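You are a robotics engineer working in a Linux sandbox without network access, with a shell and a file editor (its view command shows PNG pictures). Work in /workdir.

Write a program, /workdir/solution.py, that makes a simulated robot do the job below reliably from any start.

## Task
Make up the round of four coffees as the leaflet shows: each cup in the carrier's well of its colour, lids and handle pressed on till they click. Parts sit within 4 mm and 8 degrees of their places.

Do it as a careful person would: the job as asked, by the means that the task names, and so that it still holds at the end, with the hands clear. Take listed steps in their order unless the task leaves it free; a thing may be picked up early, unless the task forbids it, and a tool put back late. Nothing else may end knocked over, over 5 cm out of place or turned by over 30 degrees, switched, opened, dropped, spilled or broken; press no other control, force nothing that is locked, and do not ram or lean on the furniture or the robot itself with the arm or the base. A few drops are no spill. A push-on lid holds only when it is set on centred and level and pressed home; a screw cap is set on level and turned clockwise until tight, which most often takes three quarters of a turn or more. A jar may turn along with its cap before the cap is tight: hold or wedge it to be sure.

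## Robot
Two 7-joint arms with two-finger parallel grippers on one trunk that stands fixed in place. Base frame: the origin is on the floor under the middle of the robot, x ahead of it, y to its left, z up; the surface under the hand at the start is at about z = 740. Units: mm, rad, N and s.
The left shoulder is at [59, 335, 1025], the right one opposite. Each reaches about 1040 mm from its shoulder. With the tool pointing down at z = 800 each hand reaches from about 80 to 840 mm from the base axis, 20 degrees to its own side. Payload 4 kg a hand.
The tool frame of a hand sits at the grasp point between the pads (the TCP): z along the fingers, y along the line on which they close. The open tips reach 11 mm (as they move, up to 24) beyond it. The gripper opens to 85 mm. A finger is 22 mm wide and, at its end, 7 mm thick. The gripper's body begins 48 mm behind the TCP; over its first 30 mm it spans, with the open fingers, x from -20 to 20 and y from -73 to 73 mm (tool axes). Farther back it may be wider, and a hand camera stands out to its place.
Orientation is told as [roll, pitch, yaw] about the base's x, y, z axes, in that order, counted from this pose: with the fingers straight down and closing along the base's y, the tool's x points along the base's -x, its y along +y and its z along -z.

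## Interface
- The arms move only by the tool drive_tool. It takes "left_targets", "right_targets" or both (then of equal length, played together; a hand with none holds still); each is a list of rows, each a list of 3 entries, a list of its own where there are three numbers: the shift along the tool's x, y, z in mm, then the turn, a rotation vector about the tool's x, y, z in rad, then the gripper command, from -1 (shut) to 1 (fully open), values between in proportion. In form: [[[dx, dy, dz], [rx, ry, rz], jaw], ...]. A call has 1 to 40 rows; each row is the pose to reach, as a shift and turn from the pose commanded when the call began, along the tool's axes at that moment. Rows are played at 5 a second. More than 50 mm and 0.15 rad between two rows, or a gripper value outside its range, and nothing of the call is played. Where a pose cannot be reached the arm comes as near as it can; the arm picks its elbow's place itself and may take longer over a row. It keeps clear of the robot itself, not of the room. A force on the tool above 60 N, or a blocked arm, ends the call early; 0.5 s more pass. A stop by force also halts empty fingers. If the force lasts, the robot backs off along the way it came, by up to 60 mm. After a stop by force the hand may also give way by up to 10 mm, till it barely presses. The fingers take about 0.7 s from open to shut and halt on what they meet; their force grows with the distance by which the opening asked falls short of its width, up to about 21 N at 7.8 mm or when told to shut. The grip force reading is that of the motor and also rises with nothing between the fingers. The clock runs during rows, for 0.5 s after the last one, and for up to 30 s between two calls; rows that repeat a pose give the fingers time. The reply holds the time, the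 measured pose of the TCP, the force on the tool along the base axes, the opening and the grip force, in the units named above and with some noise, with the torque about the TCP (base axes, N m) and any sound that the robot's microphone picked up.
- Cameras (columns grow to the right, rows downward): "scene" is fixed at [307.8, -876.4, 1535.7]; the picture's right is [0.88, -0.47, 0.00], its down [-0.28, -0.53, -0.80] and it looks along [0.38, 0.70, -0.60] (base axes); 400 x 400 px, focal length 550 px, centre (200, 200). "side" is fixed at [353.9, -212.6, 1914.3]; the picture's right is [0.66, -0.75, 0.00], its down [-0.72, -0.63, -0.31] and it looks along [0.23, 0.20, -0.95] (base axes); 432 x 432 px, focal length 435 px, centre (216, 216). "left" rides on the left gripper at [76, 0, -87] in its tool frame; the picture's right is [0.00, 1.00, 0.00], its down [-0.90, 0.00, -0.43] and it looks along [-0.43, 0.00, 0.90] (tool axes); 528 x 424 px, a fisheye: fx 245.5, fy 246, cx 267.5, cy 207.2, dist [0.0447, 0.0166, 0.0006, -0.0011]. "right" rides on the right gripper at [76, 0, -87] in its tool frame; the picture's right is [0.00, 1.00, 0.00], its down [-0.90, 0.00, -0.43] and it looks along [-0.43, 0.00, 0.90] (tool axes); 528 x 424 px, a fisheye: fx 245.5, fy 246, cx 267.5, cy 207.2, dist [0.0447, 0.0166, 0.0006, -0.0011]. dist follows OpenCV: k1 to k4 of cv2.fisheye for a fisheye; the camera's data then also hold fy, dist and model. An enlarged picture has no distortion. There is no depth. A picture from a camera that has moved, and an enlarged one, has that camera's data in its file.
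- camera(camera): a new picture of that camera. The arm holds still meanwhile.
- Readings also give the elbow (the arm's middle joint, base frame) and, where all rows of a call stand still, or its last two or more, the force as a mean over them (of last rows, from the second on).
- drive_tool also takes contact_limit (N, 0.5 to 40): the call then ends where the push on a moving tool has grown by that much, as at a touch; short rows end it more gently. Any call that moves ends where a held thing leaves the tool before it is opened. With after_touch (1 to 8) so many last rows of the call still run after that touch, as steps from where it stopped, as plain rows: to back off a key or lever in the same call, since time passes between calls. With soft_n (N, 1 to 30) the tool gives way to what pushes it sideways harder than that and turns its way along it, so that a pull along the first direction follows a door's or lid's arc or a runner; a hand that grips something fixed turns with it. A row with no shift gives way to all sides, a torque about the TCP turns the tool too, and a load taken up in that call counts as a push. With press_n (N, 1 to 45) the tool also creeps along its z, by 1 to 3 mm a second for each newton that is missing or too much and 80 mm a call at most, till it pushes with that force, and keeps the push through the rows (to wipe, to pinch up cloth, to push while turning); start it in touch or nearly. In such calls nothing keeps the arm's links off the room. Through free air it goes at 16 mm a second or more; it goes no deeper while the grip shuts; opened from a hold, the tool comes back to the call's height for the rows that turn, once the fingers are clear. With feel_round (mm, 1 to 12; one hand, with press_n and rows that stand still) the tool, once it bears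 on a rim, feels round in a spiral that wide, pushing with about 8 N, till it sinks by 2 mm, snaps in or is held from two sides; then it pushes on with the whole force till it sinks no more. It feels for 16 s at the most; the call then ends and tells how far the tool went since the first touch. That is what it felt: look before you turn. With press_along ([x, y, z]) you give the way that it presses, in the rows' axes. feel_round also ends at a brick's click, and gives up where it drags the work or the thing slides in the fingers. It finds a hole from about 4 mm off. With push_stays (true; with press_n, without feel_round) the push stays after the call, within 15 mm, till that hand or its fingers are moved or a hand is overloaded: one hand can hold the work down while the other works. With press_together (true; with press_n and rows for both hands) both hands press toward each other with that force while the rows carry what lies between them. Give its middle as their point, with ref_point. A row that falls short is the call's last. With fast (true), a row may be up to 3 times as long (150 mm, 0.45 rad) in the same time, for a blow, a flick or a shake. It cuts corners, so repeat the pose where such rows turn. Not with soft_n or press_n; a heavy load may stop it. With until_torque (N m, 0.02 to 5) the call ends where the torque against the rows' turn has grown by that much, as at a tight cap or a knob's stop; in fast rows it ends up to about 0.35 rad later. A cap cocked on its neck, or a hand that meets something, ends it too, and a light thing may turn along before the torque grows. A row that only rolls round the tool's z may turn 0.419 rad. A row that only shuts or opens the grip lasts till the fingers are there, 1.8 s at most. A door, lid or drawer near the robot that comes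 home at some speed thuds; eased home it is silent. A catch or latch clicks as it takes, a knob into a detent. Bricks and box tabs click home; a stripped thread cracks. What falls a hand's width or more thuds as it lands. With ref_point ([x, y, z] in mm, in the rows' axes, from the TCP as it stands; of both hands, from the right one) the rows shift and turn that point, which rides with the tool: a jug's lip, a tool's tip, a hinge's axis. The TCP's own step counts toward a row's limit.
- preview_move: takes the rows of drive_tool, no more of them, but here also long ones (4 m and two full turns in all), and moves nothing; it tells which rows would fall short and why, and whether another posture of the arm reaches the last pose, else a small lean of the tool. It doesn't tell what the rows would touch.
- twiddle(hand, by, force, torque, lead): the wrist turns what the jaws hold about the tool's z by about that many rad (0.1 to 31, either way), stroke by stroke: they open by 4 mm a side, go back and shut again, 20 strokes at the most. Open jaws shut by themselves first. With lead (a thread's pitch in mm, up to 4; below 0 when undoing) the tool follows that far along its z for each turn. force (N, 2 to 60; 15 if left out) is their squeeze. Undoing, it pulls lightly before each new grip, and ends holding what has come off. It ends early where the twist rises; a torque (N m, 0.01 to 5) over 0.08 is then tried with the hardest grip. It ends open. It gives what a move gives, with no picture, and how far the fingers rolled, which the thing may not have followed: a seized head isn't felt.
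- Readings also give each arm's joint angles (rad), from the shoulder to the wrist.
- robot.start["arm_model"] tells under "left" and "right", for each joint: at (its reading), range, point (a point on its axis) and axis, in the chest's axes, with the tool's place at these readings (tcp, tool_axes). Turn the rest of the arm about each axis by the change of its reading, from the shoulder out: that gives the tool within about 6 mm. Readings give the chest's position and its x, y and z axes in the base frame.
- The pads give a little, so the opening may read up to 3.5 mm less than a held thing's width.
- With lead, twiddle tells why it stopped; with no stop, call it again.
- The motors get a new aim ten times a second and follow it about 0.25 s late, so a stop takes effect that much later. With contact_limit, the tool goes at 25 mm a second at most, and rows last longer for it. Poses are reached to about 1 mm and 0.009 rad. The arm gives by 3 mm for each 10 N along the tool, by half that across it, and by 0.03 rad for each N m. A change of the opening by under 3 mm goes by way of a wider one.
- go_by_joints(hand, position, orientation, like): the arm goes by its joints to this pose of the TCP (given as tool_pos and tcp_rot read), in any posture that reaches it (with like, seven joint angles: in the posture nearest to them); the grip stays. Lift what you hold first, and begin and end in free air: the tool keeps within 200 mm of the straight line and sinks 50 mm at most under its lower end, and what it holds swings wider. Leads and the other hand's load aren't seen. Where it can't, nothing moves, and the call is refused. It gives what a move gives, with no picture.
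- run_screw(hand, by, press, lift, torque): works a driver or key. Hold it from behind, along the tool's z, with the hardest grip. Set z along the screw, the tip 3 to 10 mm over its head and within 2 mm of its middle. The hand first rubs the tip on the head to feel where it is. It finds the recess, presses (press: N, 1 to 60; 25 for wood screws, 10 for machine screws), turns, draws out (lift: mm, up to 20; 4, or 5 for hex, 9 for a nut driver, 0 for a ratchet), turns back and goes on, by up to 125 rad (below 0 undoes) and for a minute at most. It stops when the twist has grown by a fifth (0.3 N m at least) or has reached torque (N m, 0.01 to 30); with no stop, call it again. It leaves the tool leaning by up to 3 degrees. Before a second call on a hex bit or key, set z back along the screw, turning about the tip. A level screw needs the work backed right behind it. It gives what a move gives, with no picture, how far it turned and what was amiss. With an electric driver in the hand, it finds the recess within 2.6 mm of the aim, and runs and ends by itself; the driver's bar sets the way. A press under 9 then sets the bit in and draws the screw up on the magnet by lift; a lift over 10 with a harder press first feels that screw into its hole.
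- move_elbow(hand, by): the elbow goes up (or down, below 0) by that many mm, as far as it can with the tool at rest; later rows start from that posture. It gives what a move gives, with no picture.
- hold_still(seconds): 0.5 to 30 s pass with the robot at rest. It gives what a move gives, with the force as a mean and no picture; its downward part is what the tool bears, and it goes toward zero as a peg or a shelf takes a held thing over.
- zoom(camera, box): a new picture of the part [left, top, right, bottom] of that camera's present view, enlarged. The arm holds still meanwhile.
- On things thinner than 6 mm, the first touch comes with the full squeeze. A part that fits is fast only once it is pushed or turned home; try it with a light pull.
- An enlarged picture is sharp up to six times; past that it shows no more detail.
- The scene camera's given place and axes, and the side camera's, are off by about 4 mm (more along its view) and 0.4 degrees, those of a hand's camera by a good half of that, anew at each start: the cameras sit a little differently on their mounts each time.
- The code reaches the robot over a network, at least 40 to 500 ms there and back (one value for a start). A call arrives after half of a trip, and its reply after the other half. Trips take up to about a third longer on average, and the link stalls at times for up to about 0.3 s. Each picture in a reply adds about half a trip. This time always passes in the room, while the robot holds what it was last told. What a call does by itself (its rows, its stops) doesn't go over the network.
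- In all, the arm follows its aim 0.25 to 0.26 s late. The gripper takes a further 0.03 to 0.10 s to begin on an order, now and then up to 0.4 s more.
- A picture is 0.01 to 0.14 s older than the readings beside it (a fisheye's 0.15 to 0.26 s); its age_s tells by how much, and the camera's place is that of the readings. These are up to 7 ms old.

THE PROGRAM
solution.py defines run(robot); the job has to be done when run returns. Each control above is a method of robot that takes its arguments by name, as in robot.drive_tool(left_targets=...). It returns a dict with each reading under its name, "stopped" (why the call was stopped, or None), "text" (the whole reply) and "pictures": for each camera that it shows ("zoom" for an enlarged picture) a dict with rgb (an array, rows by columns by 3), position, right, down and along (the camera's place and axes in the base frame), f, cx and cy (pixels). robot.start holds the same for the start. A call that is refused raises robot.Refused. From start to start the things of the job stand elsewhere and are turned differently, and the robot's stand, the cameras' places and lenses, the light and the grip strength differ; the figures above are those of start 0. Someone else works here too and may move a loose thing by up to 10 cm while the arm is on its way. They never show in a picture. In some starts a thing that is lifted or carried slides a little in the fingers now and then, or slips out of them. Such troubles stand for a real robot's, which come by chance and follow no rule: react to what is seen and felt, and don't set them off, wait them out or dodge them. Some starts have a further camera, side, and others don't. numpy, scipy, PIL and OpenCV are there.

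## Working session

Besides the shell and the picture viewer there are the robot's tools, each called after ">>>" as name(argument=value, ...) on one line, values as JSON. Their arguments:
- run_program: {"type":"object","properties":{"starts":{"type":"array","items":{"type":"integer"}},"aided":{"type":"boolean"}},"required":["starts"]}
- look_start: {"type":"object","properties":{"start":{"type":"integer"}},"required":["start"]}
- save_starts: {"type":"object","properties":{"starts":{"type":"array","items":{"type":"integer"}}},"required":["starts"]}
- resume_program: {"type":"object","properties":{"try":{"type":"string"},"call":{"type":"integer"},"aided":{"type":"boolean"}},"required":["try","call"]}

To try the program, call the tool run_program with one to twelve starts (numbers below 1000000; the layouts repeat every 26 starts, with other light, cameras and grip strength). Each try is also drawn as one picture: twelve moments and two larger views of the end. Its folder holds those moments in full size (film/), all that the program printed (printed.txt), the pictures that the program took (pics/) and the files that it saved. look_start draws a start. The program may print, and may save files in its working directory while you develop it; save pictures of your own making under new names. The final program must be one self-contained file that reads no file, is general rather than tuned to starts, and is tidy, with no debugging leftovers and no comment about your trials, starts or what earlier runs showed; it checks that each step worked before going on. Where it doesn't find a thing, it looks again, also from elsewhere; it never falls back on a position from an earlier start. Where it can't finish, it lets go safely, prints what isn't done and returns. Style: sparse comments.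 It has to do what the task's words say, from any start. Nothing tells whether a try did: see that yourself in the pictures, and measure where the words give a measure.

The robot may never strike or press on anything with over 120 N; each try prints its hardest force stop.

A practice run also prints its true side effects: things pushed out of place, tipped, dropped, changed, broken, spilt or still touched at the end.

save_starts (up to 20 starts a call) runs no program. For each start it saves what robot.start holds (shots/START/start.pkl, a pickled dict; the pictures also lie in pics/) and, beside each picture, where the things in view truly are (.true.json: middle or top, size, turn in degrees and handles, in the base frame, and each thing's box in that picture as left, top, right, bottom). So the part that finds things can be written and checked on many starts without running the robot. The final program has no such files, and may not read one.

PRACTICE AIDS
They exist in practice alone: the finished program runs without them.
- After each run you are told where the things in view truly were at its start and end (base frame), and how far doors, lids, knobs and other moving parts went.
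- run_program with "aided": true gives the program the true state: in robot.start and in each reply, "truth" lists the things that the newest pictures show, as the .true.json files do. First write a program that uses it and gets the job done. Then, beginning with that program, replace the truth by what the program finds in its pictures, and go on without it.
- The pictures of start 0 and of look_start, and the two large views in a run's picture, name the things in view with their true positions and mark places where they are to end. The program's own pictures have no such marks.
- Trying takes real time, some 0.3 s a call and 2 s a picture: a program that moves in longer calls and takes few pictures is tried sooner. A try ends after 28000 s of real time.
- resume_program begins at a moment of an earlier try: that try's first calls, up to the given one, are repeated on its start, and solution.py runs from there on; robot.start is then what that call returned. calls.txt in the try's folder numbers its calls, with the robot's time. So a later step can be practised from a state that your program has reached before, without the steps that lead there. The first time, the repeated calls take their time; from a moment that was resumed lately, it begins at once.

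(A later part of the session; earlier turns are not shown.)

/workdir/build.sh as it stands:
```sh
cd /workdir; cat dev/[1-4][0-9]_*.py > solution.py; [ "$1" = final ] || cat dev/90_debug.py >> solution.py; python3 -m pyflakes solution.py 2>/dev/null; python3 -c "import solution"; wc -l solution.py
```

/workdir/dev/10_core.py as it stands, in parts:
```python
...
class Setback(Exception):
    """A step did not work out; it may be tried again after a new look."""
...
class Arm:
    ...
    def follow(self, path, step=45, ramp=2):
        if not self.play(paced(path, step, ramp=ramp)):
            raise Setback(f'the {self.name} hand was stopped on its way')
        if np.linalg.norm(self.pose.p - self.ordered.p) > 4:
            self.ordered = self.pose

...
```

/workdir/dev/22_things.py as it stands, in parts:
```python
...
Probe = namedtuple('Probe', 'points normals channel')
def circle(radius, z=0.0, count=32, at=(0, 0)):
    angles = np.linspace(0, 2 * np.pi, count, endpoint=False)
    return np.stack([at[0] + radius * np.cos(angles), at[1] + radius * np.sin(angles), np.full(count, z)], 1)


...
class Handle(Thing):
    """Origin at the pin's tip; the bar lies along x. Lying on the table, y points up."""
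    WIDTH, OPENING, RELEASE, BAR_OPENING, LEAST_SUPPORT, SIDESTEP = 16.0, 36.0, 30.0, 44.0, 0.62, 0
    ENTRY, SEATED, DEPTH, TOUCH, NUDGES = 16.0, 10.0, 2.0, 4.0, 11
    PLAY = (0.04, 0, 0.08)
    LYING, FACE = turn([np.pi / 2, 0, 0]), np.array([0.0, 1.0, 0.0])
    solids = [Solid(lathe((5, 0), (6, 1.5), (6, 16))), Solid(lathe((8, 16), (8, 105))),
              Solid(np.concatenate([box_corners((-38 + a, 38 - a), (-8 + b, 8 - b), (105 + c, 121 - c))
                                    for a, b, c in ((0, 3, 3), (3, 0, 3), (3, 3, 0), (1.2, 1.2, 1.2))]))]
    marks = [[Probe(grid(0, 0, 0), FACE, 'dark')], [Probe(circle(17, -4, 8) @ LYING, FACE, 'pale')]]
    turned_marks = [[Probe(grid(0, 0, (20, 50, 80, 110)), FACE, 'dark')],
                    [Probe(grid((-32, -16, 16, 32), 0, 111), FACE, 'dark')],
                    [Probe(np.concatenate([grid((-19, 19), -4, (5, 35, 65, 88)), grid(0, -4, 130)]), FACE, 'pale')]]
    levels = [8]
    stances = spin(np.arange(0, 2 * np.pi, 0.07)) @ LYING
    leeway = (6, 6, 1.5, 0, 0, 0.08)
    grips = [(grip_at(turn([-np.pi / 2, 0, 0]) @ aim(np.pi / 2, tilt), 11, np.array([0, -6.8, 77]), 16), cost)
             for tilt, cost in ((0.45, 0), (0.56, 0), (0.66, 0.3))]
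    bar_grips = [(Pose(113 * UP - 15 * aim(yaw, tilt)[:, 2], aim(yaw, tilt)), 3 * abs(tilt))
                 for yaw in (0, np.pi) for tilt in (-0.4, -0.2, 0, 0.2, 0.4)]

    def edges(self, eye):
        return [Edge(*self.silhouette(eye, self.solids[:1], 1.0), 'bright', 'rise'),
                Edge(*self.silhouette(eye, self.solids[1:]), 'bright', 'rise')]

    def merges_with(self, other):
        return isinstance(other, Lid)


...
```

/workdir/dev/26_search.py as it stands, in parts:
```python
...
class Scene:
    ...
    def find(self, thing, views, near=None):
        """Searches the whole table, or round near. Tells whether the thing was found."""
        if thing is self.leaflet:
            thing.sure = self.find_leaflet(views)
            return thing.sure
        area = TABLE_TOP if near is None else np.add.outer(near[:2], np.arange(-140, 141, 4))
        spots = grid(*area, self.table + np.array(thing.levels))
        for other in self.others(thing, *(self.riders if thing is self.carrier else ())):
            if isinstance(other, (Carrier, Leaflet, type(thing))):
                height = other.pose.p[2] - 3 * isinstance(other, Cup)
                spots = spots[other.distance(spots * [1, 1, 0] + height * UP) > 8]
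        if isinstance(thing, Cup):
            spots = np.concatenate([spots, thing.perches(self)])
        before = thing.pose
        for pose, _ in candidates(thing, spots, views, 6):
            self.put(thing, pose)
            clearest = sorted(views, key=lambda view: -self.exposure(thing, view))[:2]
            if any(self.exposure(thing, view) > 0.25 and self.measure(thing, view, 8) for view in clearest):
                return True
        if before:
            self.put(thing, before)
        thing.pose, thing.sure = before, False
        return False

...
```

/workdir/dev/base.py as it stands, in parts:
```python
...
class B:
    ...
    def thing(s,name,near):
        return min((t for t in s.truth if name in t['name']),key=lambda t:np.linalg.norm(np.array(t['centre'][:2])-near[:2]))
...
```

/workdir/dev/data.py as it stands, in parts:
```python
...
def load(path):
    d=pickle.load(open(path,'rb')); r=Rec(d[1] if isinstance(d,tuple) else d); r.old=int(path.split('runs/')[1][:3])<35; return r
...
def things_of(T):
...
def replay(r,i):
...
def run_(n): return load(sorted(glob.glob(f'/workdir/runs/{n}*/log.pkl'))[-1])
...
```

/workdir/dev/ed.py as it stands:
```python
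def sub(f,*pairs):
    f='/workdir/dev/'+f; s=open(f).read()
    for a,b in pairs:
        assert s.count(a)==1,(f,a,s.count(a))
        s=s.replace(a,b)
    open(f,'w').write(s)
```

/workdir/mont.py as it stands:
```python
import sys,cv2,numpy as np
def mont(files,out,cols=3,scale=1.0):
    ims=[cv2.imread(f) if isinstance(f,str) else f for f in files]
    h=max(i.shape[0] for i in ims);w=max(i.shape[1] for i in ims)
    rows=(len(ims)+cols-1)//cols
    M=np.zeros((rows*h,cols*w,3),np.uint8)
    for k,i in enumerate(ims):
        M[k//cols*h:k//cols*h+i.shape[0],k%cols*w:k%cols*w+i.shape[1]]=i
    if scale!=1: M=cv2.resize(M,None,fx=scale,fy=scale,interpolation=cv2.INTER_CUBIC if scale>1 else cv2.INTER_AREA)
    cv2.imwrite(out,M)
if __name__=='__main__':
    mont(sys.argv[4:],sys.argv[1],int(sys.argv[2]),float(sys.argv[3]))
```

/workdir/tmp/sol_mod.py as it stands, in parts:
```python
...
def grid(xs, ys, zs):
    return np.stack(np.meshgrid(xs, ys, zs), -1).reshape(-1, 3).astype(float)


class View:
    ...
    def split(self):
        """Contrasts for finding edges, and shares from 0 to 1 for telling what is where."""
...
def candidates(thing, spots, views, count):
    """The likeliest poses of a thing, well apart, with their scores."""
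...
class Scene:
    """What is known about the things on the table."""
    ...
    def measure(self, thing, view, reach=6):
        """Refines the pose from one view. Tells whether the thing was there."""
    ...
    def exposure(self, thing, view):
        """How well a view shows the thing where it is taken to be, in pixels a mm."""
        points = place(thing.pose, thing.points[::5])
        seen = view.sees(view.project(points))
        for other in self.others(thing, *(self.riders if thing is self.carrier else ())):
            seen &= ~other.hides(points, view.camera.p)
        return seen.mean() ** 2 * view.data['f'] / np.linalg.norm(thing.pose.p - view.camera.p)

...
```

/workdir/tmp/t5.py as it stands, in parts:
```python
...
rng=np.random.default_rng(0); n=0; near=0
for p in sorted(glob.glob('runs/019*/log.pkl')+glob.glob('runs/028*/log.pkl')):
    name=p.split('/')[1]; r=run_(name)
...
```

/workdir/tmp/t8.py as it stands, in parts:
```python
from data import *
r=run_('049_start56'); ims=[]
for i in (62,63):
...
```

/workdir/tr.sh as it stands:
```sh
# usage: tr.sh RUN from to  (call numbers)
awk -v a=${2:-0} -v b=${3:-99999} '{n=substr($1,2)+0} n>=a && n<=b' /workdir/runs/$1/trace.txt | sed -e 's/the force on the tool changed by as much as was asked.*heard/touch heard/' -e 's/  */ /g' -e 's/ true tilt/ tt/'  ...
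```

View /workdir/tmp/a.png

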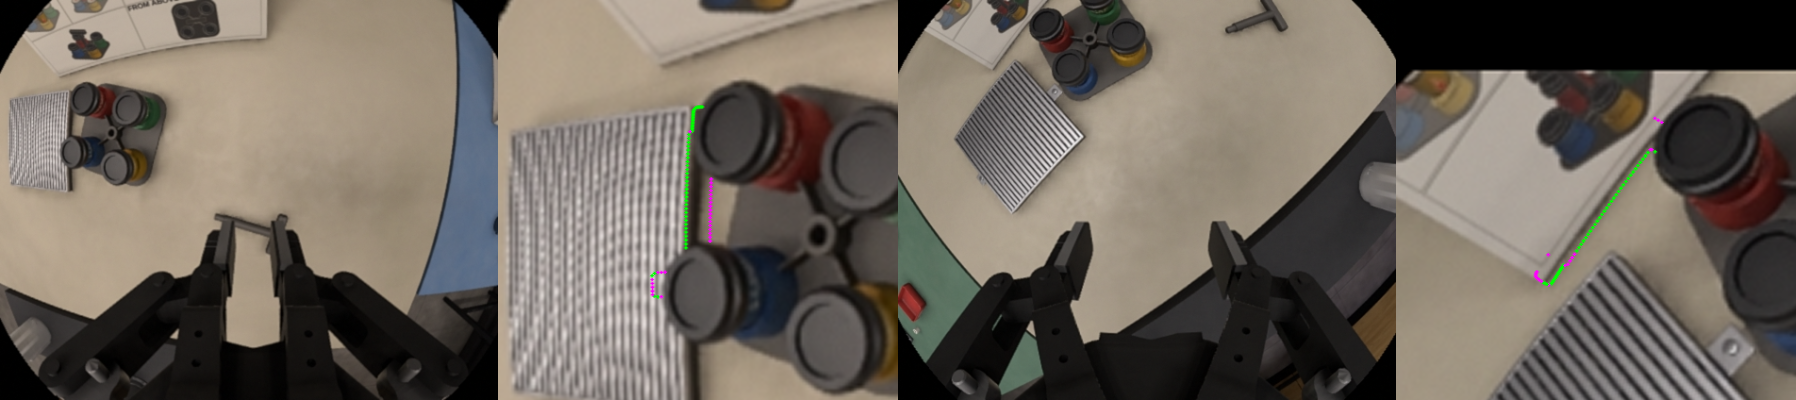

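```bash
cd /workdir && export PYTHONPATH=dev:tmp:$PYTHONPATH OMP_NUM_THREADS=1 OPENBLAS_NUM_THREADS=1; cat > tmp/t9.py <<'E'
from data import *
E=[];miss=0;n=0
for p in sorted(glob.glob('runs/049*/log.pkl')+glob.glob('runs/028*/log.pkl')):
    name=p.split('/')[1]; r=run_(name)
    for i in list(range(0,9))+([60,61,63,67,68,71,74] if name=='049_start56' else []):
        sc,a,v=replay(r,i); t=sc.handle; tr=[x for x in things_of(v.truth) if isinstance(x,Handle)]
        if not tr or sc.exposure(tr[0],v)<.4: continue
        tr=tr[0]; spots=grid(*np.add.outer((tr.pose.p[:2]/5).round()*5,np.arange(-150,150,5)),748.); c=candidates(t,spots,[v],1); n+=1
        if not c: miss+=1; continue
        pose,s=c[0]; t.pose=pose; ok=sc.measure(t,v,8); e=(t.pose.p-tr.pose.p)
        E.append([s,*((pose.p-tr.pose.p)@tr.pose.R)[::2]]); miss+=not(ok and np.linalg.norm(e)<6)
print(n,miss); print(np.quantile(E,[0,.1,.5,.9,1],axis=0).T)
E
python3 tmp/t9.py; cat > tmp/e1.py <<'E'
from ed import sub
sub('22_things.py',
("""[[Probe(grid(0, 0, 0), FACE, 'dark')], [Probe(circle(17, -4, 8) @ LYING, FACE, 'pale')]]""",
 """[[Probe(grid(0, 0, 6), FACE, 'dark')], [Probe(circle(17, -4, 8) @ LYING, FACE, 'pale')]]"""),
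("""grid((-32, -16, 16, 32), 0, 111)""","""grid((-32, -16, 16, 32), 0, (110, 116))"""))
sub('10_core.py',
("""            raise Setback(f'the {self.name} hand was stopped on its way')
""","""            raise Setback(f'the {self.load.name} slipped out' if self.lost_load else f'the {self.name} arm was stopped')
"""))
E
python3 tmp/e1.py; python3 tmp/t9.py
```

```text
47 5
[[ 0.38  0.72  0.78  0.82  0.82]
 [-8.37 -4.3   0.5   6.3   8.18]
 [-6.35  0.54  5.39  8.74 14.65]]
47 5
[[ 0.39  0.46  0.66  0.77  0.81]
 [-8.37 -3.76  1.43  6.67  8.18]
 [-1.71  2.7   6.16  9.02 14.65]]
```

```bash
cd /workdir && export PYTHONPATH=dev:tmp:$PYTHONPATH OMP_NUM_THREADS=1 OPENBLAS_NUM_THREADS=1; cat > tmp/e1.py <<'E'
from ed import sub
sub('22_things.py',
("""[[Probe(grid(0, 0, 6), FACE, 'dark')],""","""[[Probe(grid(0, 0, 0), FACE, 'dark')],"""),
("""grid((-32, -16, 16, 32), 0, (110, 116))""","""grid((-32, -16, 16, 32), 0, 111)"""))
E
python3 tmp/e1.py; for R in 11 13 16; do sed "s/sc.measure(t,v,8)/sc.measure(t,v,$R)/" tmp/t9.py > tmp/t9b.py; python3 tmp/t9b.py | head -1; done
```

```text
47 2
47 2
47 2
```

```bash
cd /workdir && export PYTHONPATH=dev:tmp:$PYTHONPATH OMP_NUM_THREADS=1 OPENBLAS_NUM_THREADS=1; cat > tmp/e1.py <<'E'
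from ed import sub
sub('26_search.py',
("""        before = thing.pose
        for pose, _ in candidates(thing, spots, views, 6):
""","""        before, reach = thing.pose, 13 if thing is self.handle else 8
        for pose, _ in candidates(thing, spots, views, 6):
"""),
("self.measure(thing, view, 8) for view","self.measure(thing, view, reach) for view"))
E
python3 tmp/e1.py; sh build.sh
```

```text
1665 solution.py
```

>>> run_program(starts=[59,60,61,62,64,65,66,67,68,70,71,82], aided=true)

```text
start 59: the program ran to its end; ended at 584 s after 397 calls; force stops 0; side effects: none; picture: runs/050_start59/film.png
truly, at the start (base frame, mm): cup carrier middle [623.0, -9.0, 755.0], turned -91.0 degrees; red espresso cup middle [616.0, 148.0, 785.0], turned -20.0 degrees; green espresso cup middle [616.0, 246.0, 785.0], turned 2.0 degrees; blue espresso cup middle [693.0, -182.0, 767.0], turned 176.0 degrees; yellow espresso cup middle [516.0, 220.0, 767.0], turned -148.0 degrees; espresso lid middle [599.0, -416.0, 748.0], turned 25.0 degrees; espresso lid middle [886.0, -336.0, 748.0], turned -171.0 degrees; espresso lid middle [645.0, -261.0, 748.0], turned 50.0 degrees; espresso lid middle [704.0, -356.0, 748.0], turned -55.0 degrees; carrier handle middle [508.0, -190.0, 748.0], turned -36.0 degrees
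truly, at the end (base frame, mm): cup carrier middle [622.0, -9.0, 755.0], turned -91.0 degrees; red espresso cup middle [667.0, 35.0, 774.0], turned -32.0 degrees; green espresso cup middle [667.0, -55.0, 774.0], turned -20.0 degrees; blue espresso cup middle [577.0, 36.0, 774.0], turned -162.0 degrees; yellow espresso cup middle [574.0, -55.0, 774.0], turned -174.0 degrees; espresso lid middle [667.0, -55.0, 803.0], turned 59.0 degrees; espresso lid middle [667.0, 35.0, 803.0], turned -160.0 degrees; espresso lid middle [577.0, 36.0, 803.0], turned 84.0 degrees; espresso lid middle [574.0, -55.0, 803.0], turned -22.0 degrees; carrier handle middle [622.0, -9.0, 811.0], turned 90.0 degrees
The round is made up.

start 60: the program ran to its end; ended at 579 s after 399 calls; force stops 0; side effects: none; picture: runs/050_start60/film.png
truly, at the start (base frame, mm): cup carrier middle [634.0, -56.0, 755.0], turned -89.0 degrees; red espresso cup middle [480.0, -99.0, 767.0], turned 88.0 degrees; green espresso cup middle [478.0, 50.0, 767.0], turned -4.0 degrees; blue espresso cup middle [685.0, 105.0, 767.0], turned 133.0 degrees; yellow espresso cup middle [548.0, 208.0, 785.0], turned -52.0 degrees; espresso lid middle [748.0, 98.0, 748.0], turned -167.0 degrees; espresso lid middle [803.0, -338.0, 748.0], turned -154.0 degrees; espresso lid middle [686.0, -201.0, 748.0], turned -133.0 degrees; espresso lid middle [603.0, -347.0, 748.0], turned 165.0 degrees; carrier handle middle [528.0, -226.0, 748.0], turned -8.0 degrees
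truly, at the end (base frame, mm): cup carrier middle [635.0, -56.0, 755.0], turned -89.0 degrees; red espresso cup middle [680.0, -10.0, 774.0], turned 77.0 degrees; green espresso cup middle [682.0, -102.0, 774.0], turned -29.0 degrees; blue espresso cup middle [589.0, -11.0, 774.0], turned 124.0 degrees; yellow espresso cup middle [589.0, -104.0, 774.0], turned -80.0 degrees; espresso lid middle [589.0, -11.0, 803.0], turned -178.0 degrees; espresso lid middle [589.0, -104.0, 803.0], turned -134.0 degrees; espresso lid middle [682.0, -102.0, 803.0], turned -122.0 degrees; espresso lid middle [680.0, -10.0, 803.0], turned -163.0 degrees; carrier handle middle [635.0, -56.0, 811.0], turned 92.0 degrees
The round is made up.

start 61: the program ran to its end; ended at 554 s after 388 calls; force stops 0; side effects: none; picture: runs/050_start61/film.png
truly, at the start (base frame, mm): cup carrier middle [597.0, -109.0, 755.0], turned -91.0 degrees; red espresso cup middle [480.0, 28.0, 767.0], turned 118.0 degrees; green espresso cup middle [555.0, 239.0, 785.0], turned -13.0 degrees; blue espresso cup middle [671.0, 60.0, 767.0], turned -37.0 degrees; yellow espresso cup middle [700.0, 311.0, 767.0], turned -144.0 degrees; espresso lid middle [661.0, -453.0, 748.0], turned 65.0 degrees; espresso lid middle [461.0, -457.0, 748.0], turned -24.0 degrees; espresso lid middle [744.0, -96.0, 748.0], turned 10.0 degrees; espresso lid middle [722.0, -297.0, 748.0], turned -55.0 degrees; carrier handle middle [600.0, -316.0, 748.0], turned -4.0 degrees
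truly, at the end (base frame, mm): cup carrier middle [597.0, -109.0, 755.0], turned -91.0 degrees; red espresso cup middle [644.0, -63.0, 774.0], turned 120.0 degrees; green espresso cup middle [641.0, -155.0, 774.0], turned -1.0 degrees; blue espresso cup middle [550.0, -63.0, 774.0], turned -47.0 degrees; yellow espresso cup middle [551.0, -153.0, 774.0], turned 173.0 degrees; espresso lid middle [644.0, -63.0, 803.0], turned 98.0 degrees; espresso lid middle [551.0, -153.0, 803.0], turned 10.0 degrees; espresso lid middle [550.0, -63.0, 803.0], turned 21.0 degrees; espresso lid middle [641.0, -155.0, 803.0], turned -44.0 degrees; carrier handle middle [597.0, -109.0, 811.0], turned 89.0 degrees
The round is made up.

start 62: the program ran to its end; ended at 547 s after 415 calls; force stops 0; side effects: none; picture: runs/050_start62/film.png
truly, at the start (base frame, mm): cup carrier middle [526.0, 40.0, 755.0], turned 98.0 degrees; red espresso cup middle [575.0, 185.0, 767.0], turned 88.0 degrees; green espresso cup middle [536.0, 404.0, 785.0], turned 177.0 degrees; blue espresso cup middle [450.0, 201.0, 767.0], turned 37.0 degrees; yellow espresso cup middle [628.0, 293.0, 785.0], turned 52.0 degrees; espresso lid middle [812.0, -294.0, 748.0], turned 3.0 degrees; espresso lid middle [671.0, -307.0, 748.0], turned -38.0 degrees; espresso lid middle [713.0, -14.0, 748.0], turned 71.0 degrees; espresso lid middle [671.0, -192.0, 748.0], turned 73.0 degrees; carrier handle middle [497.0, -155.0, 748.0], turned -5.0 degrees
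truly, at the end (base frame, mm): cup carrier middle [524.0, 41.0, 755.0], turned 98.0 degrees; red espresso cup middle [485.0, -12.0, 774.0], turned 69.0 degrees; green espresso cup middle [473.0, 80.0, 774.0], turned 132.0 degrees; blue espresso cup middle [577.0, 1.0, 774.0], turned 32.0 degrees; yellow espresso cup middle [563.0, 93.0, 774.0], turned 28.0 degrees; espresso lid middle [577.0, 1.0, 803.0], turned 22.0 degrees; espresso lid middle [485.0, -12.0, 803.0], turned -1.0 degrees; espresso lid middle [563.0, 93.0, 803.0], turned 79.0 degrees; espresso lid middle [473.0, 80.0, 803.0], turned 112.0 degrees; carrier handle middle [524.0, 41.0, 811.0], turned 98.0 degrees; ring burr middle [525.0, -775.0, 751.0], turned -90.0 degrees
Trying again: the lid slipped out.
Trying again: the lid lies the other way up.
The round is made up.

start 64: the program ran to its end; ended at 553 s after 405 calls; force stops 0; side effects: none; picture: runs/050_start64/film.png
truly, at the start (base frame, mm): cup carrier middle [414.0, -53.0, 755.0], turned -152.0 degrees; red espresso cup middle [666.0, 302.0, 785.0], turned 174.0 degrees; green espresso cup middle [764.0, 288.0, 767.0], turned -135.0 degrees; blue espresso cup middle [676.0, 221.0, 785.0], turned 122.0 degrees; yellow espresso cup middle [456.0, 149.0, 767.0], turned 98.0 degrees; espresso lid middle [652.0, -3.0, 748.0], turned -53.0 degrees; espresso lid middle [888.0, -313.0, 748.0], turned -74.0 degrees; espresso lid middle [533.0, -301.0, 748.0], turned 173.0 degrees; espresso lid middle [653.0, -404.0, 748.0], turned 93.0 degrees; carrier handle middle [662.0, -278.0, 748.0], turned 12.0 degrees
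truly, at the end (base frame, mm): cup carrier middle [414.0, -53.0, 755.0], turned -152.0 degrees; red espresso cup middle [477.0, -73.0, 774.0], turned 119.0 degrees; green espresso cup middle [395.0, -115.0, 774.0], turned 169.0 degrees; blue espresso cup middle [434.0, 8.0, 774.0], turned 92.0 degrees; yellow espresso cup middle [351.0, -33.0, 774.0], turned 74.0 degrees; espresso lid middle [477.0, -73.0, 803.0], turned -56.0 degrees; espresso lid middle [434.0, 8.0, 803.0], turned 6.0 degrees; espresso lid middle [395.0, -115.0, 803.0], turned -153.0 degrees; espresso lid middle [351.0, -33.0, 803.0], turned 162.0 degrees; carrier handle middle [414.0, -53.0, 811.0], turned 27.0 degrees
The round is made up.

start 65: the program ran to its end; ended at 537 s after 375 calls; force stops 0; side effects: none; picture: runs/050_start65/film.png
truly, at the start (base frame, mm): cup carrier middle [696.0, -132.0, 755.0], turned -94.0 degrees; red espresso cup middle [561.0, 315.0, 767.0], turned 39.0 degrees; green espresso cup middle [475.0, 96.0, 767.0], turned 24.0 degrees; blue espresso cup middle [659.0, 243.0, 785.0], turned -6.0 degrees; yellow espresso cup middle [599.0, 90.0, 785.0], turned 98.0 degrees; espresso lid middle [624.0, -324.0, 748.0], turned -3.0 degrees; espresso lid middle [539.0, -108.0, 748.0], turned -177.0 degrees; espresso lid middle [750.0, -311.0, 748.0], turned 35.0 degrees; espresso lid middle [736.0, -483.0, 748.0], turned -163.0 degrees; carrier handle middle [412.0, -199.0, 748.0], turned 28.0 degrees
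truly, at the end (base frame, mm): cup carrier middle [695.0, -132.0, 755.0], turned -94.0 degrees; red espresso cup middle [745.0, -88.0, 774.0], turned -14.0 degrees; green espresso cup middle [737.0, -181.0, 774.0], turned -11.0 degrees; blue espresso cup middle [651.0, -83.0, 774.0], turned -30.0 degrees; yellow espresso cup middle [646.0, -175.0, 774.0], turned 77.0 degrees; espresso lid middle [737.0, -181.0, 803.0], turned 8.0 degrees; espresso lid middle [745.0, -88.0, 803.0], turned 161.0 degrees; espresso lid middle [646.0, -175.0, 803.0], turned 47.0 degrees; espresso lid middle [651.0, -83.0, 803.0], turned -130.0 degrees; carrier handle middle [695.0, -132.0, 811.0], turned 87.0 degrees
The round is made up.

start 66: the program ran to its end; ended at 636 s after 442 calls; force stops 0; side effects: none; picture: runs/050_start66/film.png
truly, at the start (base frame, mm): cup carrier middle [446.0, -59.0, 755.0], turned -105.0 degrees; red espresso cup middle [573.0, 123.0, 785.0], turned 51.0 degrees; green espresso cup middle [719.0, -47.0, 767.0], turned 141.0 degrees; blue espresso cup middle [754.0, 259.0, 767.0], turned -157.0 degrees; yellow espresso cup middle [533.0, 318.0, 767.0], turned 78.0 degrees; espresso lid middle [603.0, -108.0, 748.0], turned -34.0 degrees; espresso lid middle [680.0, -318.0, 748.0], turned 97.0 degrees; espresso lid middle [865.0, -392.0, 748.0], turned 96.0 degrees; espresso lid middle [574.0, -490.0, 748.0], turned -28.0 degrees; carrier handle middle [444.0, -280.0, 748.0], turned 9.0 degrees
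truly, at the end (base frame, mm): cup carrier middle [445.0, -59.0, 755.0], turned -105.0 degrees; red espresso cup middle [501.0, -28.0, 774.0], turned 24.0 degrees; green espresso cup middle [476.0, -116.0, 774.0], turned 120.0 degrees; blue espresso cup middle [413.0, -2.0, 774.0], turned 158.0 degrees; yellow espresso cup middle [388.0, -91.0, 774.0], turned 35.0 degrees; espresso lid middle [388.0, -91.0, 803.0], turned -22.0 degrees; espresso lid middle [413.0, -2.0, 803.0], turned 141.0 degrees; espresso lid middle [501.0, -28.0, 803.0], turned 159.0 degrees; espresso lid middle [476.0, -116.0, 803.0], turned 18.0 degrees; carrier handle middle [445.0, -59.0, 811.0], turned 74.0 degrees
The round is made up.

start 67: the program ran to its end; ended at 598 s after 408 calls; force stops 0; side effects: none; picture: runs/050_start67/film.png
truly, at the start (base frame, mm): cup carrier middle [637.0, -31.0, 755.0], turned 5.0 degrees; red espresso cup middle [750.0, 309.0, 767.0], turned 87.0 degrees; green espresso cup middle [534.0, 248.0, 785.0], turned -112.0 degrees; blue espresso cup middle [488.0, -136.0, 783.0], turned 146.0 degrees; yellow espresso cup middle [760.0, 202.0, 767.0], turned 52.0 degrees; espresso lid middle [749.0, -459.0, 748.0], turned 108.0 degrees; espresso lid middle [655.0, -322.0, 748.0], turned -82.0 degrees; espresso lid middle [483.0, -114.0, 748.0], turned -99.0 degrees; espresso lid middle [596.0, -412.0, 748.0], turned -116.0 degrees; carrier handle middle [446.0, -257.0, 748.0], turned -22.0 degrees
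truly, at the end (base frame, mm): cup carrier middle [637.0, -31.0, 755.0], turned 4.0 degrees; red espresso cup middle [587.0, 10.0, 774.0], turned 52.0 degrees; green espresso cup middle [678.0, 19.0, 774.0], turned -124.0 degrees; blue espresso cup middle [595.0, -80.0, 774.0], turned 157.0 degrees; yellow espresso cup middle [685.0, -73.0, 774.0], turned 30.0 degrees; espresso lid middle [685.0, -73.0, 803.0], turned 142.0 degrees; espresso lid middle [595.0, -80.0, 803.0], turned -59.0 degrees; espresso lid middle [678.0, 19.0, 803.0], turned -76.0 degrees; espresso lid middle [587.0, 10.0, 803.0], turned -71.0 degrees; carrier handle middle [637.0, -31.0, 811.0], turned 5.0 degrees
The round is made up.

start 68: the program ran to its end; ended at 528 s after 387 calls; force stops 0; side effects: none; picture: runs/050_start68/film.png
truly, at the start (base frame, mm): cup carrier middle [632.0, 2.0, 755.0], turned 2.0 degrees; red espresso cup middle [468.0, 133.0, 767.0], turned 168.0 degrees; green espresso cup middle [768.0, 195.0, 767.0], turned 92.0 degrees; blue espresso cup middle [571.0, 292.0, 785.0], turned 139.0 degrees; yellow espresso cup middle [457.0, 261.0, 767.0], turned 17.0 degrees; espresso lid middle [460.0, -80.0, 748.0], turned -22.0 degrees; espresso lid middle [640.0, -363.0, 748.0], turned -175.0 degrees; espresso lid middle [756.0, -315.0, 748.0], turned 114.0 degrees; espresso lid middle [530.0, -368.0, 748.0], turned 106.0 degrees; carrier handle middle [651.0, -173.0, 748.0], turned 19.0 degrees
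truly, at the end (base frame, mm): cup carrier middle [632.0, 1.0, 755.0], turned 2.0 degrees; red espresso cup middle [585.0, 44.0, 774.0], turned 158.0 degrees; green espresso cup middle [675.0, 49.0, 774.0], turned 82.0 degrees; blue espresso cup middle [589.0, -46.0, 774.0], turned 108.0 degrees; yellow espresso cup middle [679.0, -42.0, 774.0], turned -18.0 degrees; espresso lid middle [675.0, 49.0, 803.0], turned 1.0 degrees; espresso lid middle [589.0, -46.0, 803.0], turned -141.0 degrees; espresso lid middle [585.0, 44.0, 803.0], turned 148.0 degrees; espresso lid middle [679.0, -42.0, 803.0], turned 139.0 degrees; carrier handle middle [632.0, 1.0, 811.0], turned 3.0 degrees; ring burr middle [525.0, -825.0, 751.0], turned -90.0 degrees
The round is made up.

start 70: the program ran to its end; ended at 578 s after 413 calls; force stops 0; side effects: none; picture: runs/050_start70/film.png
truly, at the start (base frame, mm): cup carrier middle [642.0, -19.0, 755.0], turned -33.0 degrees; red espresso cup middle [652.0, 210.0, 785.0], turned 22.0 degrees; green espresso cup middle [767.0, 245.0, 767.0], turned -25.0 degrees; blue espresso cup middle [561.0, 222.0, 785.0], turned 124.0 degrees; yellow espresso cup middle [476.0, 114.0, 767.0], turned -167.0 degrees; espresso lid middle [749.0, -418.0, 748.0], turned -73.0 degrees; espresso lid middle [724.0, -222.0, 748.0], turned 81.0 degrees; espresso lid middle [554.0, -224.0, 748.0], turned 153.0 degrees; espresso lid middle [546.0, -384.0, 748.0], turned 107.0 degrees; carrier handle middle [415.0, -168.0, 748.0], turned -3.0 degrees
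truly, at the end (base frame, mm): cup carrier middle [642.0, -19.0, 755.0], turned -33.0 degrees; red espresso cup middle [629.0, 44.0, 774.0], turned 7.0 degrees; green espresso cup middle [705.0, -5.0, 774.0], turned -49.0 degrees; blue espresso cup middle [579.0, -33.0, 774.0], turned 105.0 degrees; yellow espresso cup middle [655.0, -82.0, 774.0], turned 172.0 degrees; espresso lid middle [655.0, -82.0, 803.0], turned -43.0 degrees; espresso lid middle [579.0, -33.0, 803.0], turned 104.0 degrees; espresso lid middle [705.0, -5.0, 803.0], turned 167.0 degrees; espresso lid middle [629.0, 44.0, 803.0], turned 140.0 degrees; carrier handle middle [642.0, -19.0, 811.0], turned -33.0 degrees
Trying again: the handle slipped out.
The round is made up.

start 71: the program ran to its end; ended at 647 s after 389 calls; force stops 0; side effects: none; picture: runs/050_start71/film.png
truly, at the start (base frame, mm): cup carrier middle [496.0, 137.0, 755.0], turned 107.0 degrees; red espresso cup middle [734.0, 86.0, 767.0], turned -27.0 degrees; green espresso cup middle [576.0, 313.0, 785.0], turned 65.0 degrees; blue espresso cup middle [681.0, 353.0, 785.0], turned 73.0 degrees; yellow espresso cup middle [727.0, 178.0, 767.0], turned -106.0 degrees; espresso lid middle [640.0, -40.0, 748.0], turned -103.0 degrees; espresso lid middle [642.0, -194.0, 748.0], turned -85.0 degrees; espresso lid middle [743.0, -58.0, 748.0], turned -45.0 degrees; espresso lid middle [879.0, -190.0, 748.0], turned 176.0 degrees; carrier handle middle [525.0, -58.0, 748.0], turned -2.0 degrees
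truly, at the end (base frame, mm): cup carrier middle [496.0, 136.0, 755.0], turned 108.0 degrees; red espresso cup middle [466.0, 78.0, 774.0], turned -36.0 degrees; green espresso cup middle [438.0, 168.0, 774.0], turned 44.0 degrees; blue espresso cup middle [553.0, 108.0, 774.0], turned 61.0 degrees; yellow espresso cup middle [525.0, 195.0, 774.0], turned -105.0 degrees; espresso lid middle [438.0, 168.0, 803.0], turned -94.0 degrees; espresso lid middle [466.0, 78.0, 803.0], turned -54.0 degrees; espresso lid middle [553.0, 108.0, 803.0], turned -22.0 degrees; espresso lid middle [525.0, 195.0, 803.0], turned -116.0 degrees; carrier handle middle [496.0, 136.0, 811.0], turned 107.0 degrees; ring burr middle [525.0, -725.0, 751.0], turned -90.0 degrees
The round is made up.

start 82: the program ran to its end; ended at 605 s after 400 calls; force stops 0; side effects: none; picture: runs/050_start82/film.png
truly, at the start (base frame, mm): cup carrier middle [631.0, -36.0, 755.0], turned -103.0 degrees; red espresso cup middle [453.0, 150.0, 767.0], turned 79.0 degrees; green espresso cup middle [765.0, 215.0, 767.0], turned 138.0 degrees; blue espresso cup middle [488.0, 280.0, 767.0], turned -31.0 degrees; yellow espresso cup middle [479.0, 66.0, 767.0], turned -97.0 degrees; espresso lid middle [414.0, -71.0, 748.0], turned 114.0 degrees; espresso lid middle [656.0, -202.0, 748.0], turned 109.0 degrees; espresso lid middle [720.0, -407.0, 748.0], turned 38.0 degrees; espresso lid middle [504.0, -463.0, 748.0], turned -141.0 degrees; carrier handle middle [489.0, -304.0, 748.0], turned -15.0 degrees
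truly, at the end (base frame, mm): cup carrier middle [631.0, -35.0, 755.0], turned -102.0 degrees; red espresso cup middle [687.0, 1.0, 774.0], turned 46.0 degrees; green espresso cup middle [667.0, -89.0, 774.0], turned 117.0 degrees; blue espresso cup middle [595.0, 21.0, 774.0], turned -52.0 degrees; yellow espresso cup middle [575.0, -71.0, 774.0], turned -96.0 degrees; espresso lid middle [687.0, 1.0, 803.0], turned 103.0 degrees; espresso lid middle [595.0, 21.0, 803.0], turned 132.0 degrees; espresso lid middle [575.0, -71.0, 803.0], turned 72.0 degrees; espresso lid middle [667.0, -89.0, 803.0], turned -108.0 degrees; carrier handle middle [631.0, -35.0, 811.0], turned 78.0 degrees
The round is made up.
```

View /workdir/runs/050_start62/film.png

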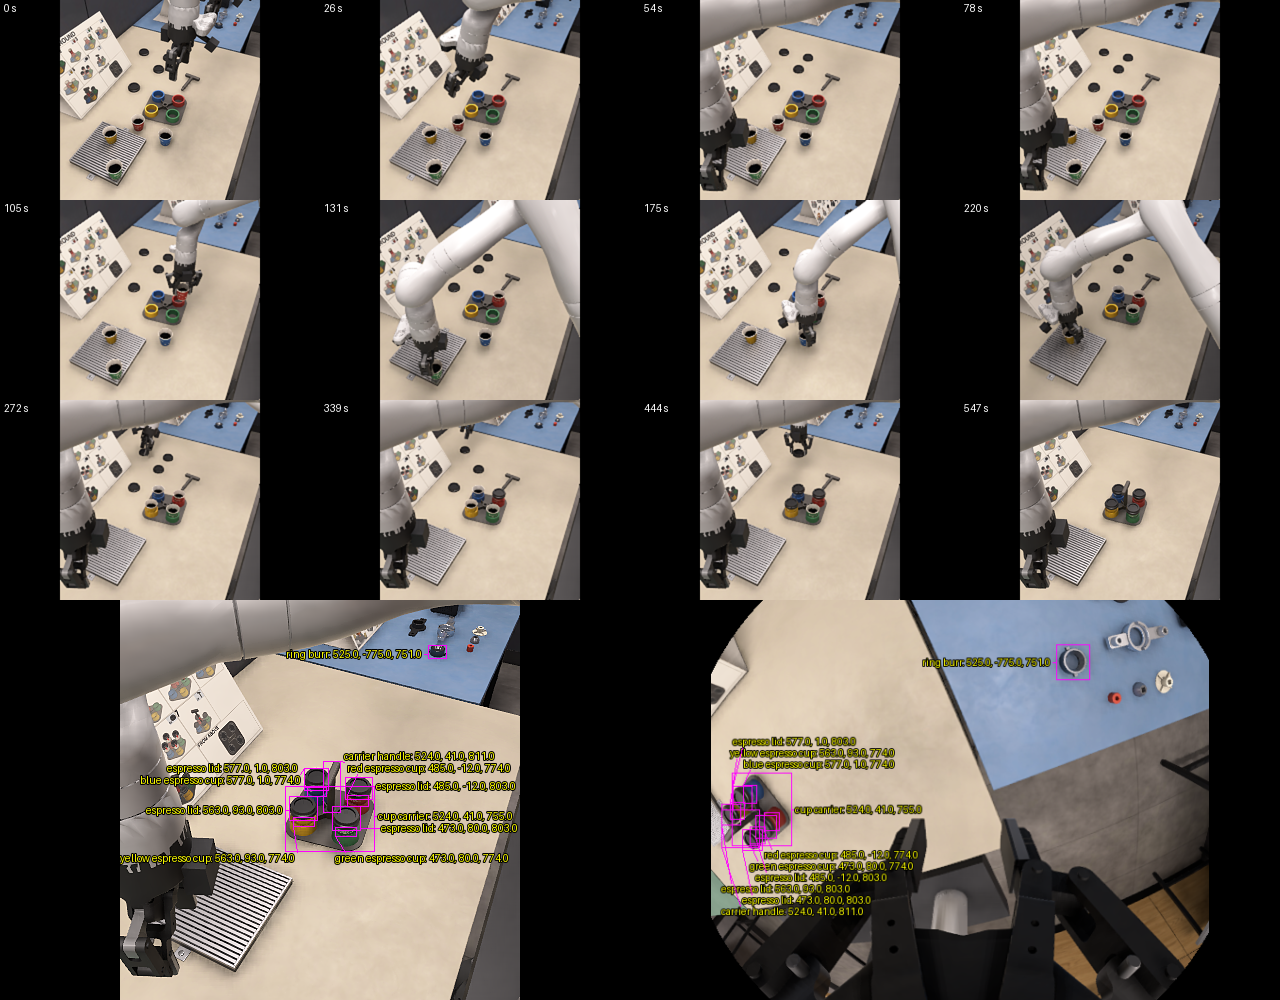

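```bash
cd /workdir; ls runs/050_start62; grep -h "pressed\|heard: s" runs/050_start62/trace.txt | cut -c1-60,130-230 | head -12; W=170 sh tr.sh 050_start66 | grep -v "measure\|seated\|hold sup\|pic " | awk 'NR<75' | cut -c1-120 | grep -c "at "; grep -h "preview" runs/05*/trace.txt runs/049*/trace.txt | cut -c1-200 | head; grep -c unwound runs/05*/trace.txt runs/049*/trace.txt | grep -v ":0"
```

```text
calls.txt
film
film.png
log.pkl
pics
printed.txt
solution.py
trace.txt
[244 324s]     drive_tool stopped: stopped in row 7 (right handed pose now l heard: snap (487.4 -11.5 812.8) F (0.6 -1.7 -0.1) open 56.9
[245 325s]   pressed True (486.7 -12.9 812.7) F (-0.3 0.3 -0
[285 374s]     drive_tool stopped: stopped in row 7 (right handed pose now l heard: snap (577.6 -1.5 818.4) F (-0.7 0.3 0.0) open 56.8
[286 375s]   pressed True (577.6 -1.6 818.4) F (-0.1 0.8 0.9
[322 420s]     drive_tool stopped: stopped in row 7 (right handed pose now l heard: snap (564.9 92.2 815.9) F (-0.4 0.0 0.6) open 56.5
[323 421s]   pressed True (564.2 91.8 816.2) F (-0.7 0.8 0.2
[356 464s]     drive_tool stopped: stopped in row 7 (right handed pose now l heard: snap (474.0 79.6 811.4) F (-0.1 -0.9 1.4) open 56.2
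[357 465s]   pressed True (473.6 77.9 811.2) F (-0.4 -0.1 -0
[410 538s]     drive_tool stopped: stopped in row 5 (right handed pose now l heard: snap (525.0 40.0 877.0) F (2.5 -0.5 -0.9) open 16.2
[411 539s]   pressed True (524.3 40.1 876.9) F (0.6 -1.1 0.3
29
```

```bash
cd /workdir && export PYTHONPATH=dev:tmp:$PYTHONPATH OMP_NUM_THREADS=1 OPENBLAS_NUM_THREADS=1; cat > tmp/mv2.py <<'E'
from data import *
import re
n=0
for p in sorted(sum((glob.glob(f'runs/{k}*/log.pkl') for k in sys.argv[1:]),[])):
    log=pickle.load(open(p,'rb')); last={}; held=set(); names=[t.name for t in Scene().things]; n+=1; lids=[]
    for i,l in enumerate(log):
        for h,(me,ld,hd) in l['arms'].items():
            if ld is not None: held.add(names[ld])
        for o in l['truth'] or []:
            nm=o['name']; c=np.array(o['centre'])
            if 'lid' in nm:
                if c[2]<750 and not any(np.linalg.norm(c-x)<8 for x in lids):
                    lids.append(c)
                    if len(lids)>4: print(p.split('/')[1],'lid new at',c,'pic',i,'t',round(l['state']['clock']))
                continue
            key=nm.split()[0]+' cup' if 'espresso cup' in nm else 'handle' if 'handle' in nm else 'carrier' if 'carrier' in nm else None
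            if key is None: continue
            ld=[names[a[1]] for a in l['arms'].values() if a[1] is not None]
            if key in ld: last.pop(key,None); continue
            if key in last and np.linalg.norm((c-last[key][0])[:2])>8: print(p.split('/')[1],key,last[key][0],'->',c,'pics',last[key][1],i,'t',round(l['state']['clock']),'after hold' if key in held else '')
            last[key]=(c,i)
print(n)
E
python3 tmp/mv2.py 017 018 019 028 049 050
```

```text
017_start11 lid new at [ 850. -357.  748.] pic 40 t 313
017_start14 lid new at [ 845. -440.  748.] pic 38 t 260
019_start31 yellow cup [666. 248. 785.] -> [678. 338. 762.] pics 31 32 t 262 
028_start31 handle [ 478. -315.  748.] -> [ 486. -287.  748.] pics 62 63 t 547 
028_start40 lid new at [ 593. -411.  748.] pic 43 t 336
028_start6 lid new at [ 688. -293.  748.] pic 40 t 289
049_start56 handle [ 484. -147.  748.] -> [ 476. -131.  748.] pics 73 74 t 576 after hold
050_start62 lid new at [ 819. -317.  748.] pic 39 t 290
050_start70 handle [ 415. -168.  748.] -> [ 421. -155.  748.] pics 58 59 t 493 
53
```

```bash
cd /workdir && export PYTHONPATH=dev:tmp:$PYTHONPATH OMP_NUM_THREADS=1 OPENBLAS_NUM_THREADS=1; cat > tmp/mv3.py <<'E'
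from data import *
import collections
L=collections.defaultdict(dict)
for p in sorted(sum((glob.glob(f'runs/{k}*/log.pkl') for k in sys.argv[1:]),[])):
    log=pickle.load(open(p,'rb')); name=p.split('/')[1]; st=int(name.split('start')[1]); seen=[]
    for i,l in enumerate(log[:14]):
        for o in l['truth'] or []:
            if ('espresso' in o['name'] or 'carrier' in o['name']) and not any(n==o['name'] and np.linalg.norm(np.subtract(o['centre'],c))<8 for n,c,_ in seen): seen.append((o['name'],o['centre'],i))
    L[st%26][name]=seen
for k in sorted(L):
    for name,seen in L[k].items():
        for n,c,i in seen:
            votes=sum(any(n==n2 and np.linalg.norm(np.subtract(c,c2))<8 for n2,c2,_ in s2) for s2 in L[k].values())
            if votes==1 and len(L[k])>1: print(k,name,n,c,'first pic',i,len(L[k]))
E
python3 tmp/mv3.py 015 016 017 018 019 028 048 049 050 | head -40
```

```text
1 016_start1 red espresso cup [673.0, 16.0, 774.0] first pic 13 3
2 015_start2 red espresso cup [591.0, 75.0, 860.0] first pic 10 4
2 015_start2 red espresso cup [643.0, 54.0, 774.0] first pic 12 4
3 016_start3 red espresso cup [706.0, -90.0, 860.0] first pic 11 3
3 016_start3 red espresso cup [739.0, -49.0, 774.0] first pic 13 3
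4 016_start4 red espresso cup [676.0, 53.0, 860.0] first pic 10 5
4 016_start4 red espresso cup [686.0, -1.0, 774.0] first pic 12 5
4 019_start30 red espresso cup [639.0, -33.0, 859.0] first pic 12 5
4 049_start56 red espresso cup [646.0, -41.0, 861.0] first pic 12 5
5 015_start5 red espresso cup [459.0, -77.0, 862.0] first pic 11 4
5 015_start5 red espresso cup [501.0, -39.0, 774.0] first pic 13 4
5 019_start31 red espresso cup [451.0, -62.0, 860.0] first pic 12 4
6 019_start32 red espresso cup [660.0, 77.0, 859.0] first pic 12 4
7 016_start7 red espresso cup [648.0, -16.0, 861.0] first pic 11 3
7 016_start7 red espresso cup [669.0, 38.0, 774.0] first pic 13 3
7 050_start59 red espresso cup [615.0, 25.0, 860.0] first pic 12 3
8 016_start8 red espresso cup [657.0, 41.0, 860.0] first pic 10 3
8 016_start8 red espresso cup [679.0, -8.0, 774.0] first pic 12 3
10 050_start62 red espresso cup [457.0, 35.0, 859.0] first pic 12 3
11 017_start11 red espresso cup [633.0, 30.0, 859.0] first pic 12 3
11 049_start63 red espresso cup [615.0, -34.0, 862.0] first pic 12 3
12 015_start12 red espresso cup [421.0, -77.0, 859.0] first pic 11 3
12 015_start12 red espresso cup [476.0, -71.0, 774.0] first pic 13 3
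12 028_start38 red espresso cup [487.0, -20.0, 860.0] first pic 12 3
12 050_start64 red espresso cup [497.0, -22.0, 862.0] first pic 12 3
13 017_start13 red espresso cup [703.0, -126.0, 858.0] first pic 12 3
14 017_start14 red espresso cup [449.0, -12.0, 859.0] first pic 12 3
14 028_start40 red espresso cup [471.0, -73.0, 860.0] first pic 12 3
15 018_start15 red espresso cup [536.0, -10.0, 859.0] first pic 12 3
16 050_start68 red espresso cup [541.0, 16.0, 861.0] first pic 12 3
18 050_start70 red espresso cup [584.0, 14.0, 861.0] first pic 12 3
```

```bash
cd /workdir && f(){ n=$(grep -n "pic $2 " runs/$1/trace.txt | cut -d: -f1); echo "--- $1"; sed -n "$((n-$3)),$((n+$4))p" runs/$1/trace.txt | sed -e 's/  */ /g' | cut -c1-150; }; f 017_start14 38 7 6; f 028_start40 43 6 6; f 028_start31 63 9 3; grep -l "has moved\|not where it was" runs/0*/printed.txt | tr '\n' ' '
```

```text
--- 017_start14
[184 242s] measure True sup 0.81/358 carrier (445.7 -59.2 755.5) tilt 0.0 yaw -104.8 ERR (-0.3 -0.2 0.5) true tilt 0 yaw -105.0
[184 242s] measure True sup 0.89/112 yellow cup (388.8 -91.8 773.5) tilt 0.0 ERR (-0.2 0.2 -0.5) true tilt 0 yaw 29.0
[184 242s] == cover cpu 15
[186 247s] at left (470 540 1080) yaw (-157) tilt (0) j (0.1 0.5 1.0 1.3 -0.4 1.6 0.4)
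[188 251s] at right (857 -394 854) yaw (-158) tilt (26) j (-0.4 1.2 -0.9 0.7 0.7 1.0 0.3)
[190 252s] pic 37 right
[190 252s] measure True sup 1.00/71 lid (865.4 -392.0 748.0) tilt 0.0 ERR (0.4 -0.0 -0.0) true tilt 0 yaw 96.0
[194 260s] pic 38 right
[194 260s] measure False sup 0.10/102 lid (865.4 -392.0 748.0) tilt 0.0 ERR (20.4 48.0 -0.0)!! true tilt 0 yaw 100.0
[194 260s] measure False sup 0.11/86 lid (865.4 -392.0 748.0) tilt 0.0 ERR (20.4 48.0 -0.0)!! true tilt 0 yaw 100.0
[194 260s] measure False sup 0.21/29 lid (841.4 -364.0 748.0) tilt 0.0 ERR (-3.6 76.0 -0.0)!! true tilt 0 yaw 100.0
[194 260s] measure False sup 1.00/20 lid (865.4 -436.0 748.0) tilt 0.0 ERR (20.4 4.0 -0.0)!! true tilt 0 yaw 100.0
[194 260s] measure False sup 0.06/36 lid (857.4 -420.0 748.0) tilt 0.0 ERR (12.4 20.0 -0.0)!! true tilt 0 yaw 100.0
[194 260s] measure False sup 0.22/32 lid (837.4 -380.0 748.0) tilt 0.0 ERR (-7.6 60.0 -0.0)!! true tilt 0 yaw 100.0
--- 028_start40
[217 322s] jaw 70.0 -> 70.3 grip 0.1 (501.6 -31.2 816.5) F (0.6 0.8 0.3)
[217 322s] == cover cpu 30
[220 328s] at right (574 -490 850) yaw (-158) tilt (0) j (-0.7 0.9 -0.8 1.4 0.6 1.1 0.2)
[222 329s] pic 42 right
[222 329s] measure True sup 1.00/106 lid (574.5 -489.7 748.0) tilt 0.0 ERR (0.5 0.3 -0.0) true tilt 0 yaw -28.0
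[222 329s] measure True sup 0.72/144 handle (445.2 -280.4 748.0) tilt 90.0 ERR (1.2 -0.4 -0.0) true tilt 90 yaw 9.0
[226 336s] pic 43 right
[226 336s] measure False sup 0.02/91 lid (574.5 -489.7 748.0) tilt 0.0 ERR (-18.5 -78.7 -0.0)!! true tilt 0 yaw -29.0
[226 336s] measure False sup 0.03/92 lid (574.5 -489.7 748.0) tilt 0.0 ERR (-18.5 -78.7 -0.0)!! true tilt 0 yaw -29.0
[226 336s] measure True sup 0.99/93 lid (592.9 -411.7 748.0) tilt 0.0 ERR (-0.1 -0.7 -0.0) true tilt 0 yaw -29.0
[226 336s] find lid True (592.9 -411.7 740.0)
[226 336s] SETBACK the lid has moved
[228 340s] == cover cpu 31
--- 028_start31
[346 524s] measure True sup 0.72/151 handle (478.9 -315.0 748.0) tilt 90.0 ERR (0.9 0.0 0.0) true tilt 90 yaw -22.0
[350 531s] pic 62 right
[350 531s] measure True sup 0.78/118 handle (478.8 -314.7 748.0) tilt 90.0 ERR (0.8 0.3 0.0) true tilt 90 yaw -22.0
[352 534s] jaw 0 -> 15.7 grip 22.8 (471.3 -333.7 767.9) F (-1.1 0.1 0.7)
[353 538s] drive_tool stopped: stopped in row 14 (right hand): the held thing left the tool; the commanded pose is now the measured one heard: thud (4
[353 538s] SETBACK the right hand was stopped on its way
[355 541s] jaw 20.0 -> 20.1 grip 0.1 (471.9 -333.8 861.6) F (0.2 0.7 0.3)
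[355 541s] == stand_handle cpu 48
[357 545s] at right (417 -334 1027) yaw (-180) tilt (14) j (-0.7 -0.0 -0.6 2.0 -0.0 0.9 0.0)
[359 547s] pic 63 right
[359 547s] measure True sup 0.86/177 handle (486.2 -287.5 748.0) tilt 90.0 ERR (0.2 -0.5 0.0) true tilt 90 yaw -19.0
[359 547s] find handle True (506.2 -230.4 748.0)
[361 552s] at right (480 -307 860) yaw (71) tilt (32) j (-0.7 0.6 -0.5 2.0 -0.5 0.6 -1.2)
runs/012_start2/printed.txt runs/013_start0/printed.txt runs/013_start2/printed.txt runs/013_start5/printed.txt runs/014_start0/printed.txt runs/015_start0/printed.txt runs/015_start12/printed.txt runs/016_start1/printed.txt runs/016_start4/printed.txt runs/016_start6/printed.txt runs/016_start7/printed.txt runs/016_start8/printed.txt runs/017_start14/printed.txt runs/018_start17/printed.txt runs/028_start40/printed.txt runs/028_start6/printed.txt runs/048_start43/printed.txt 
```

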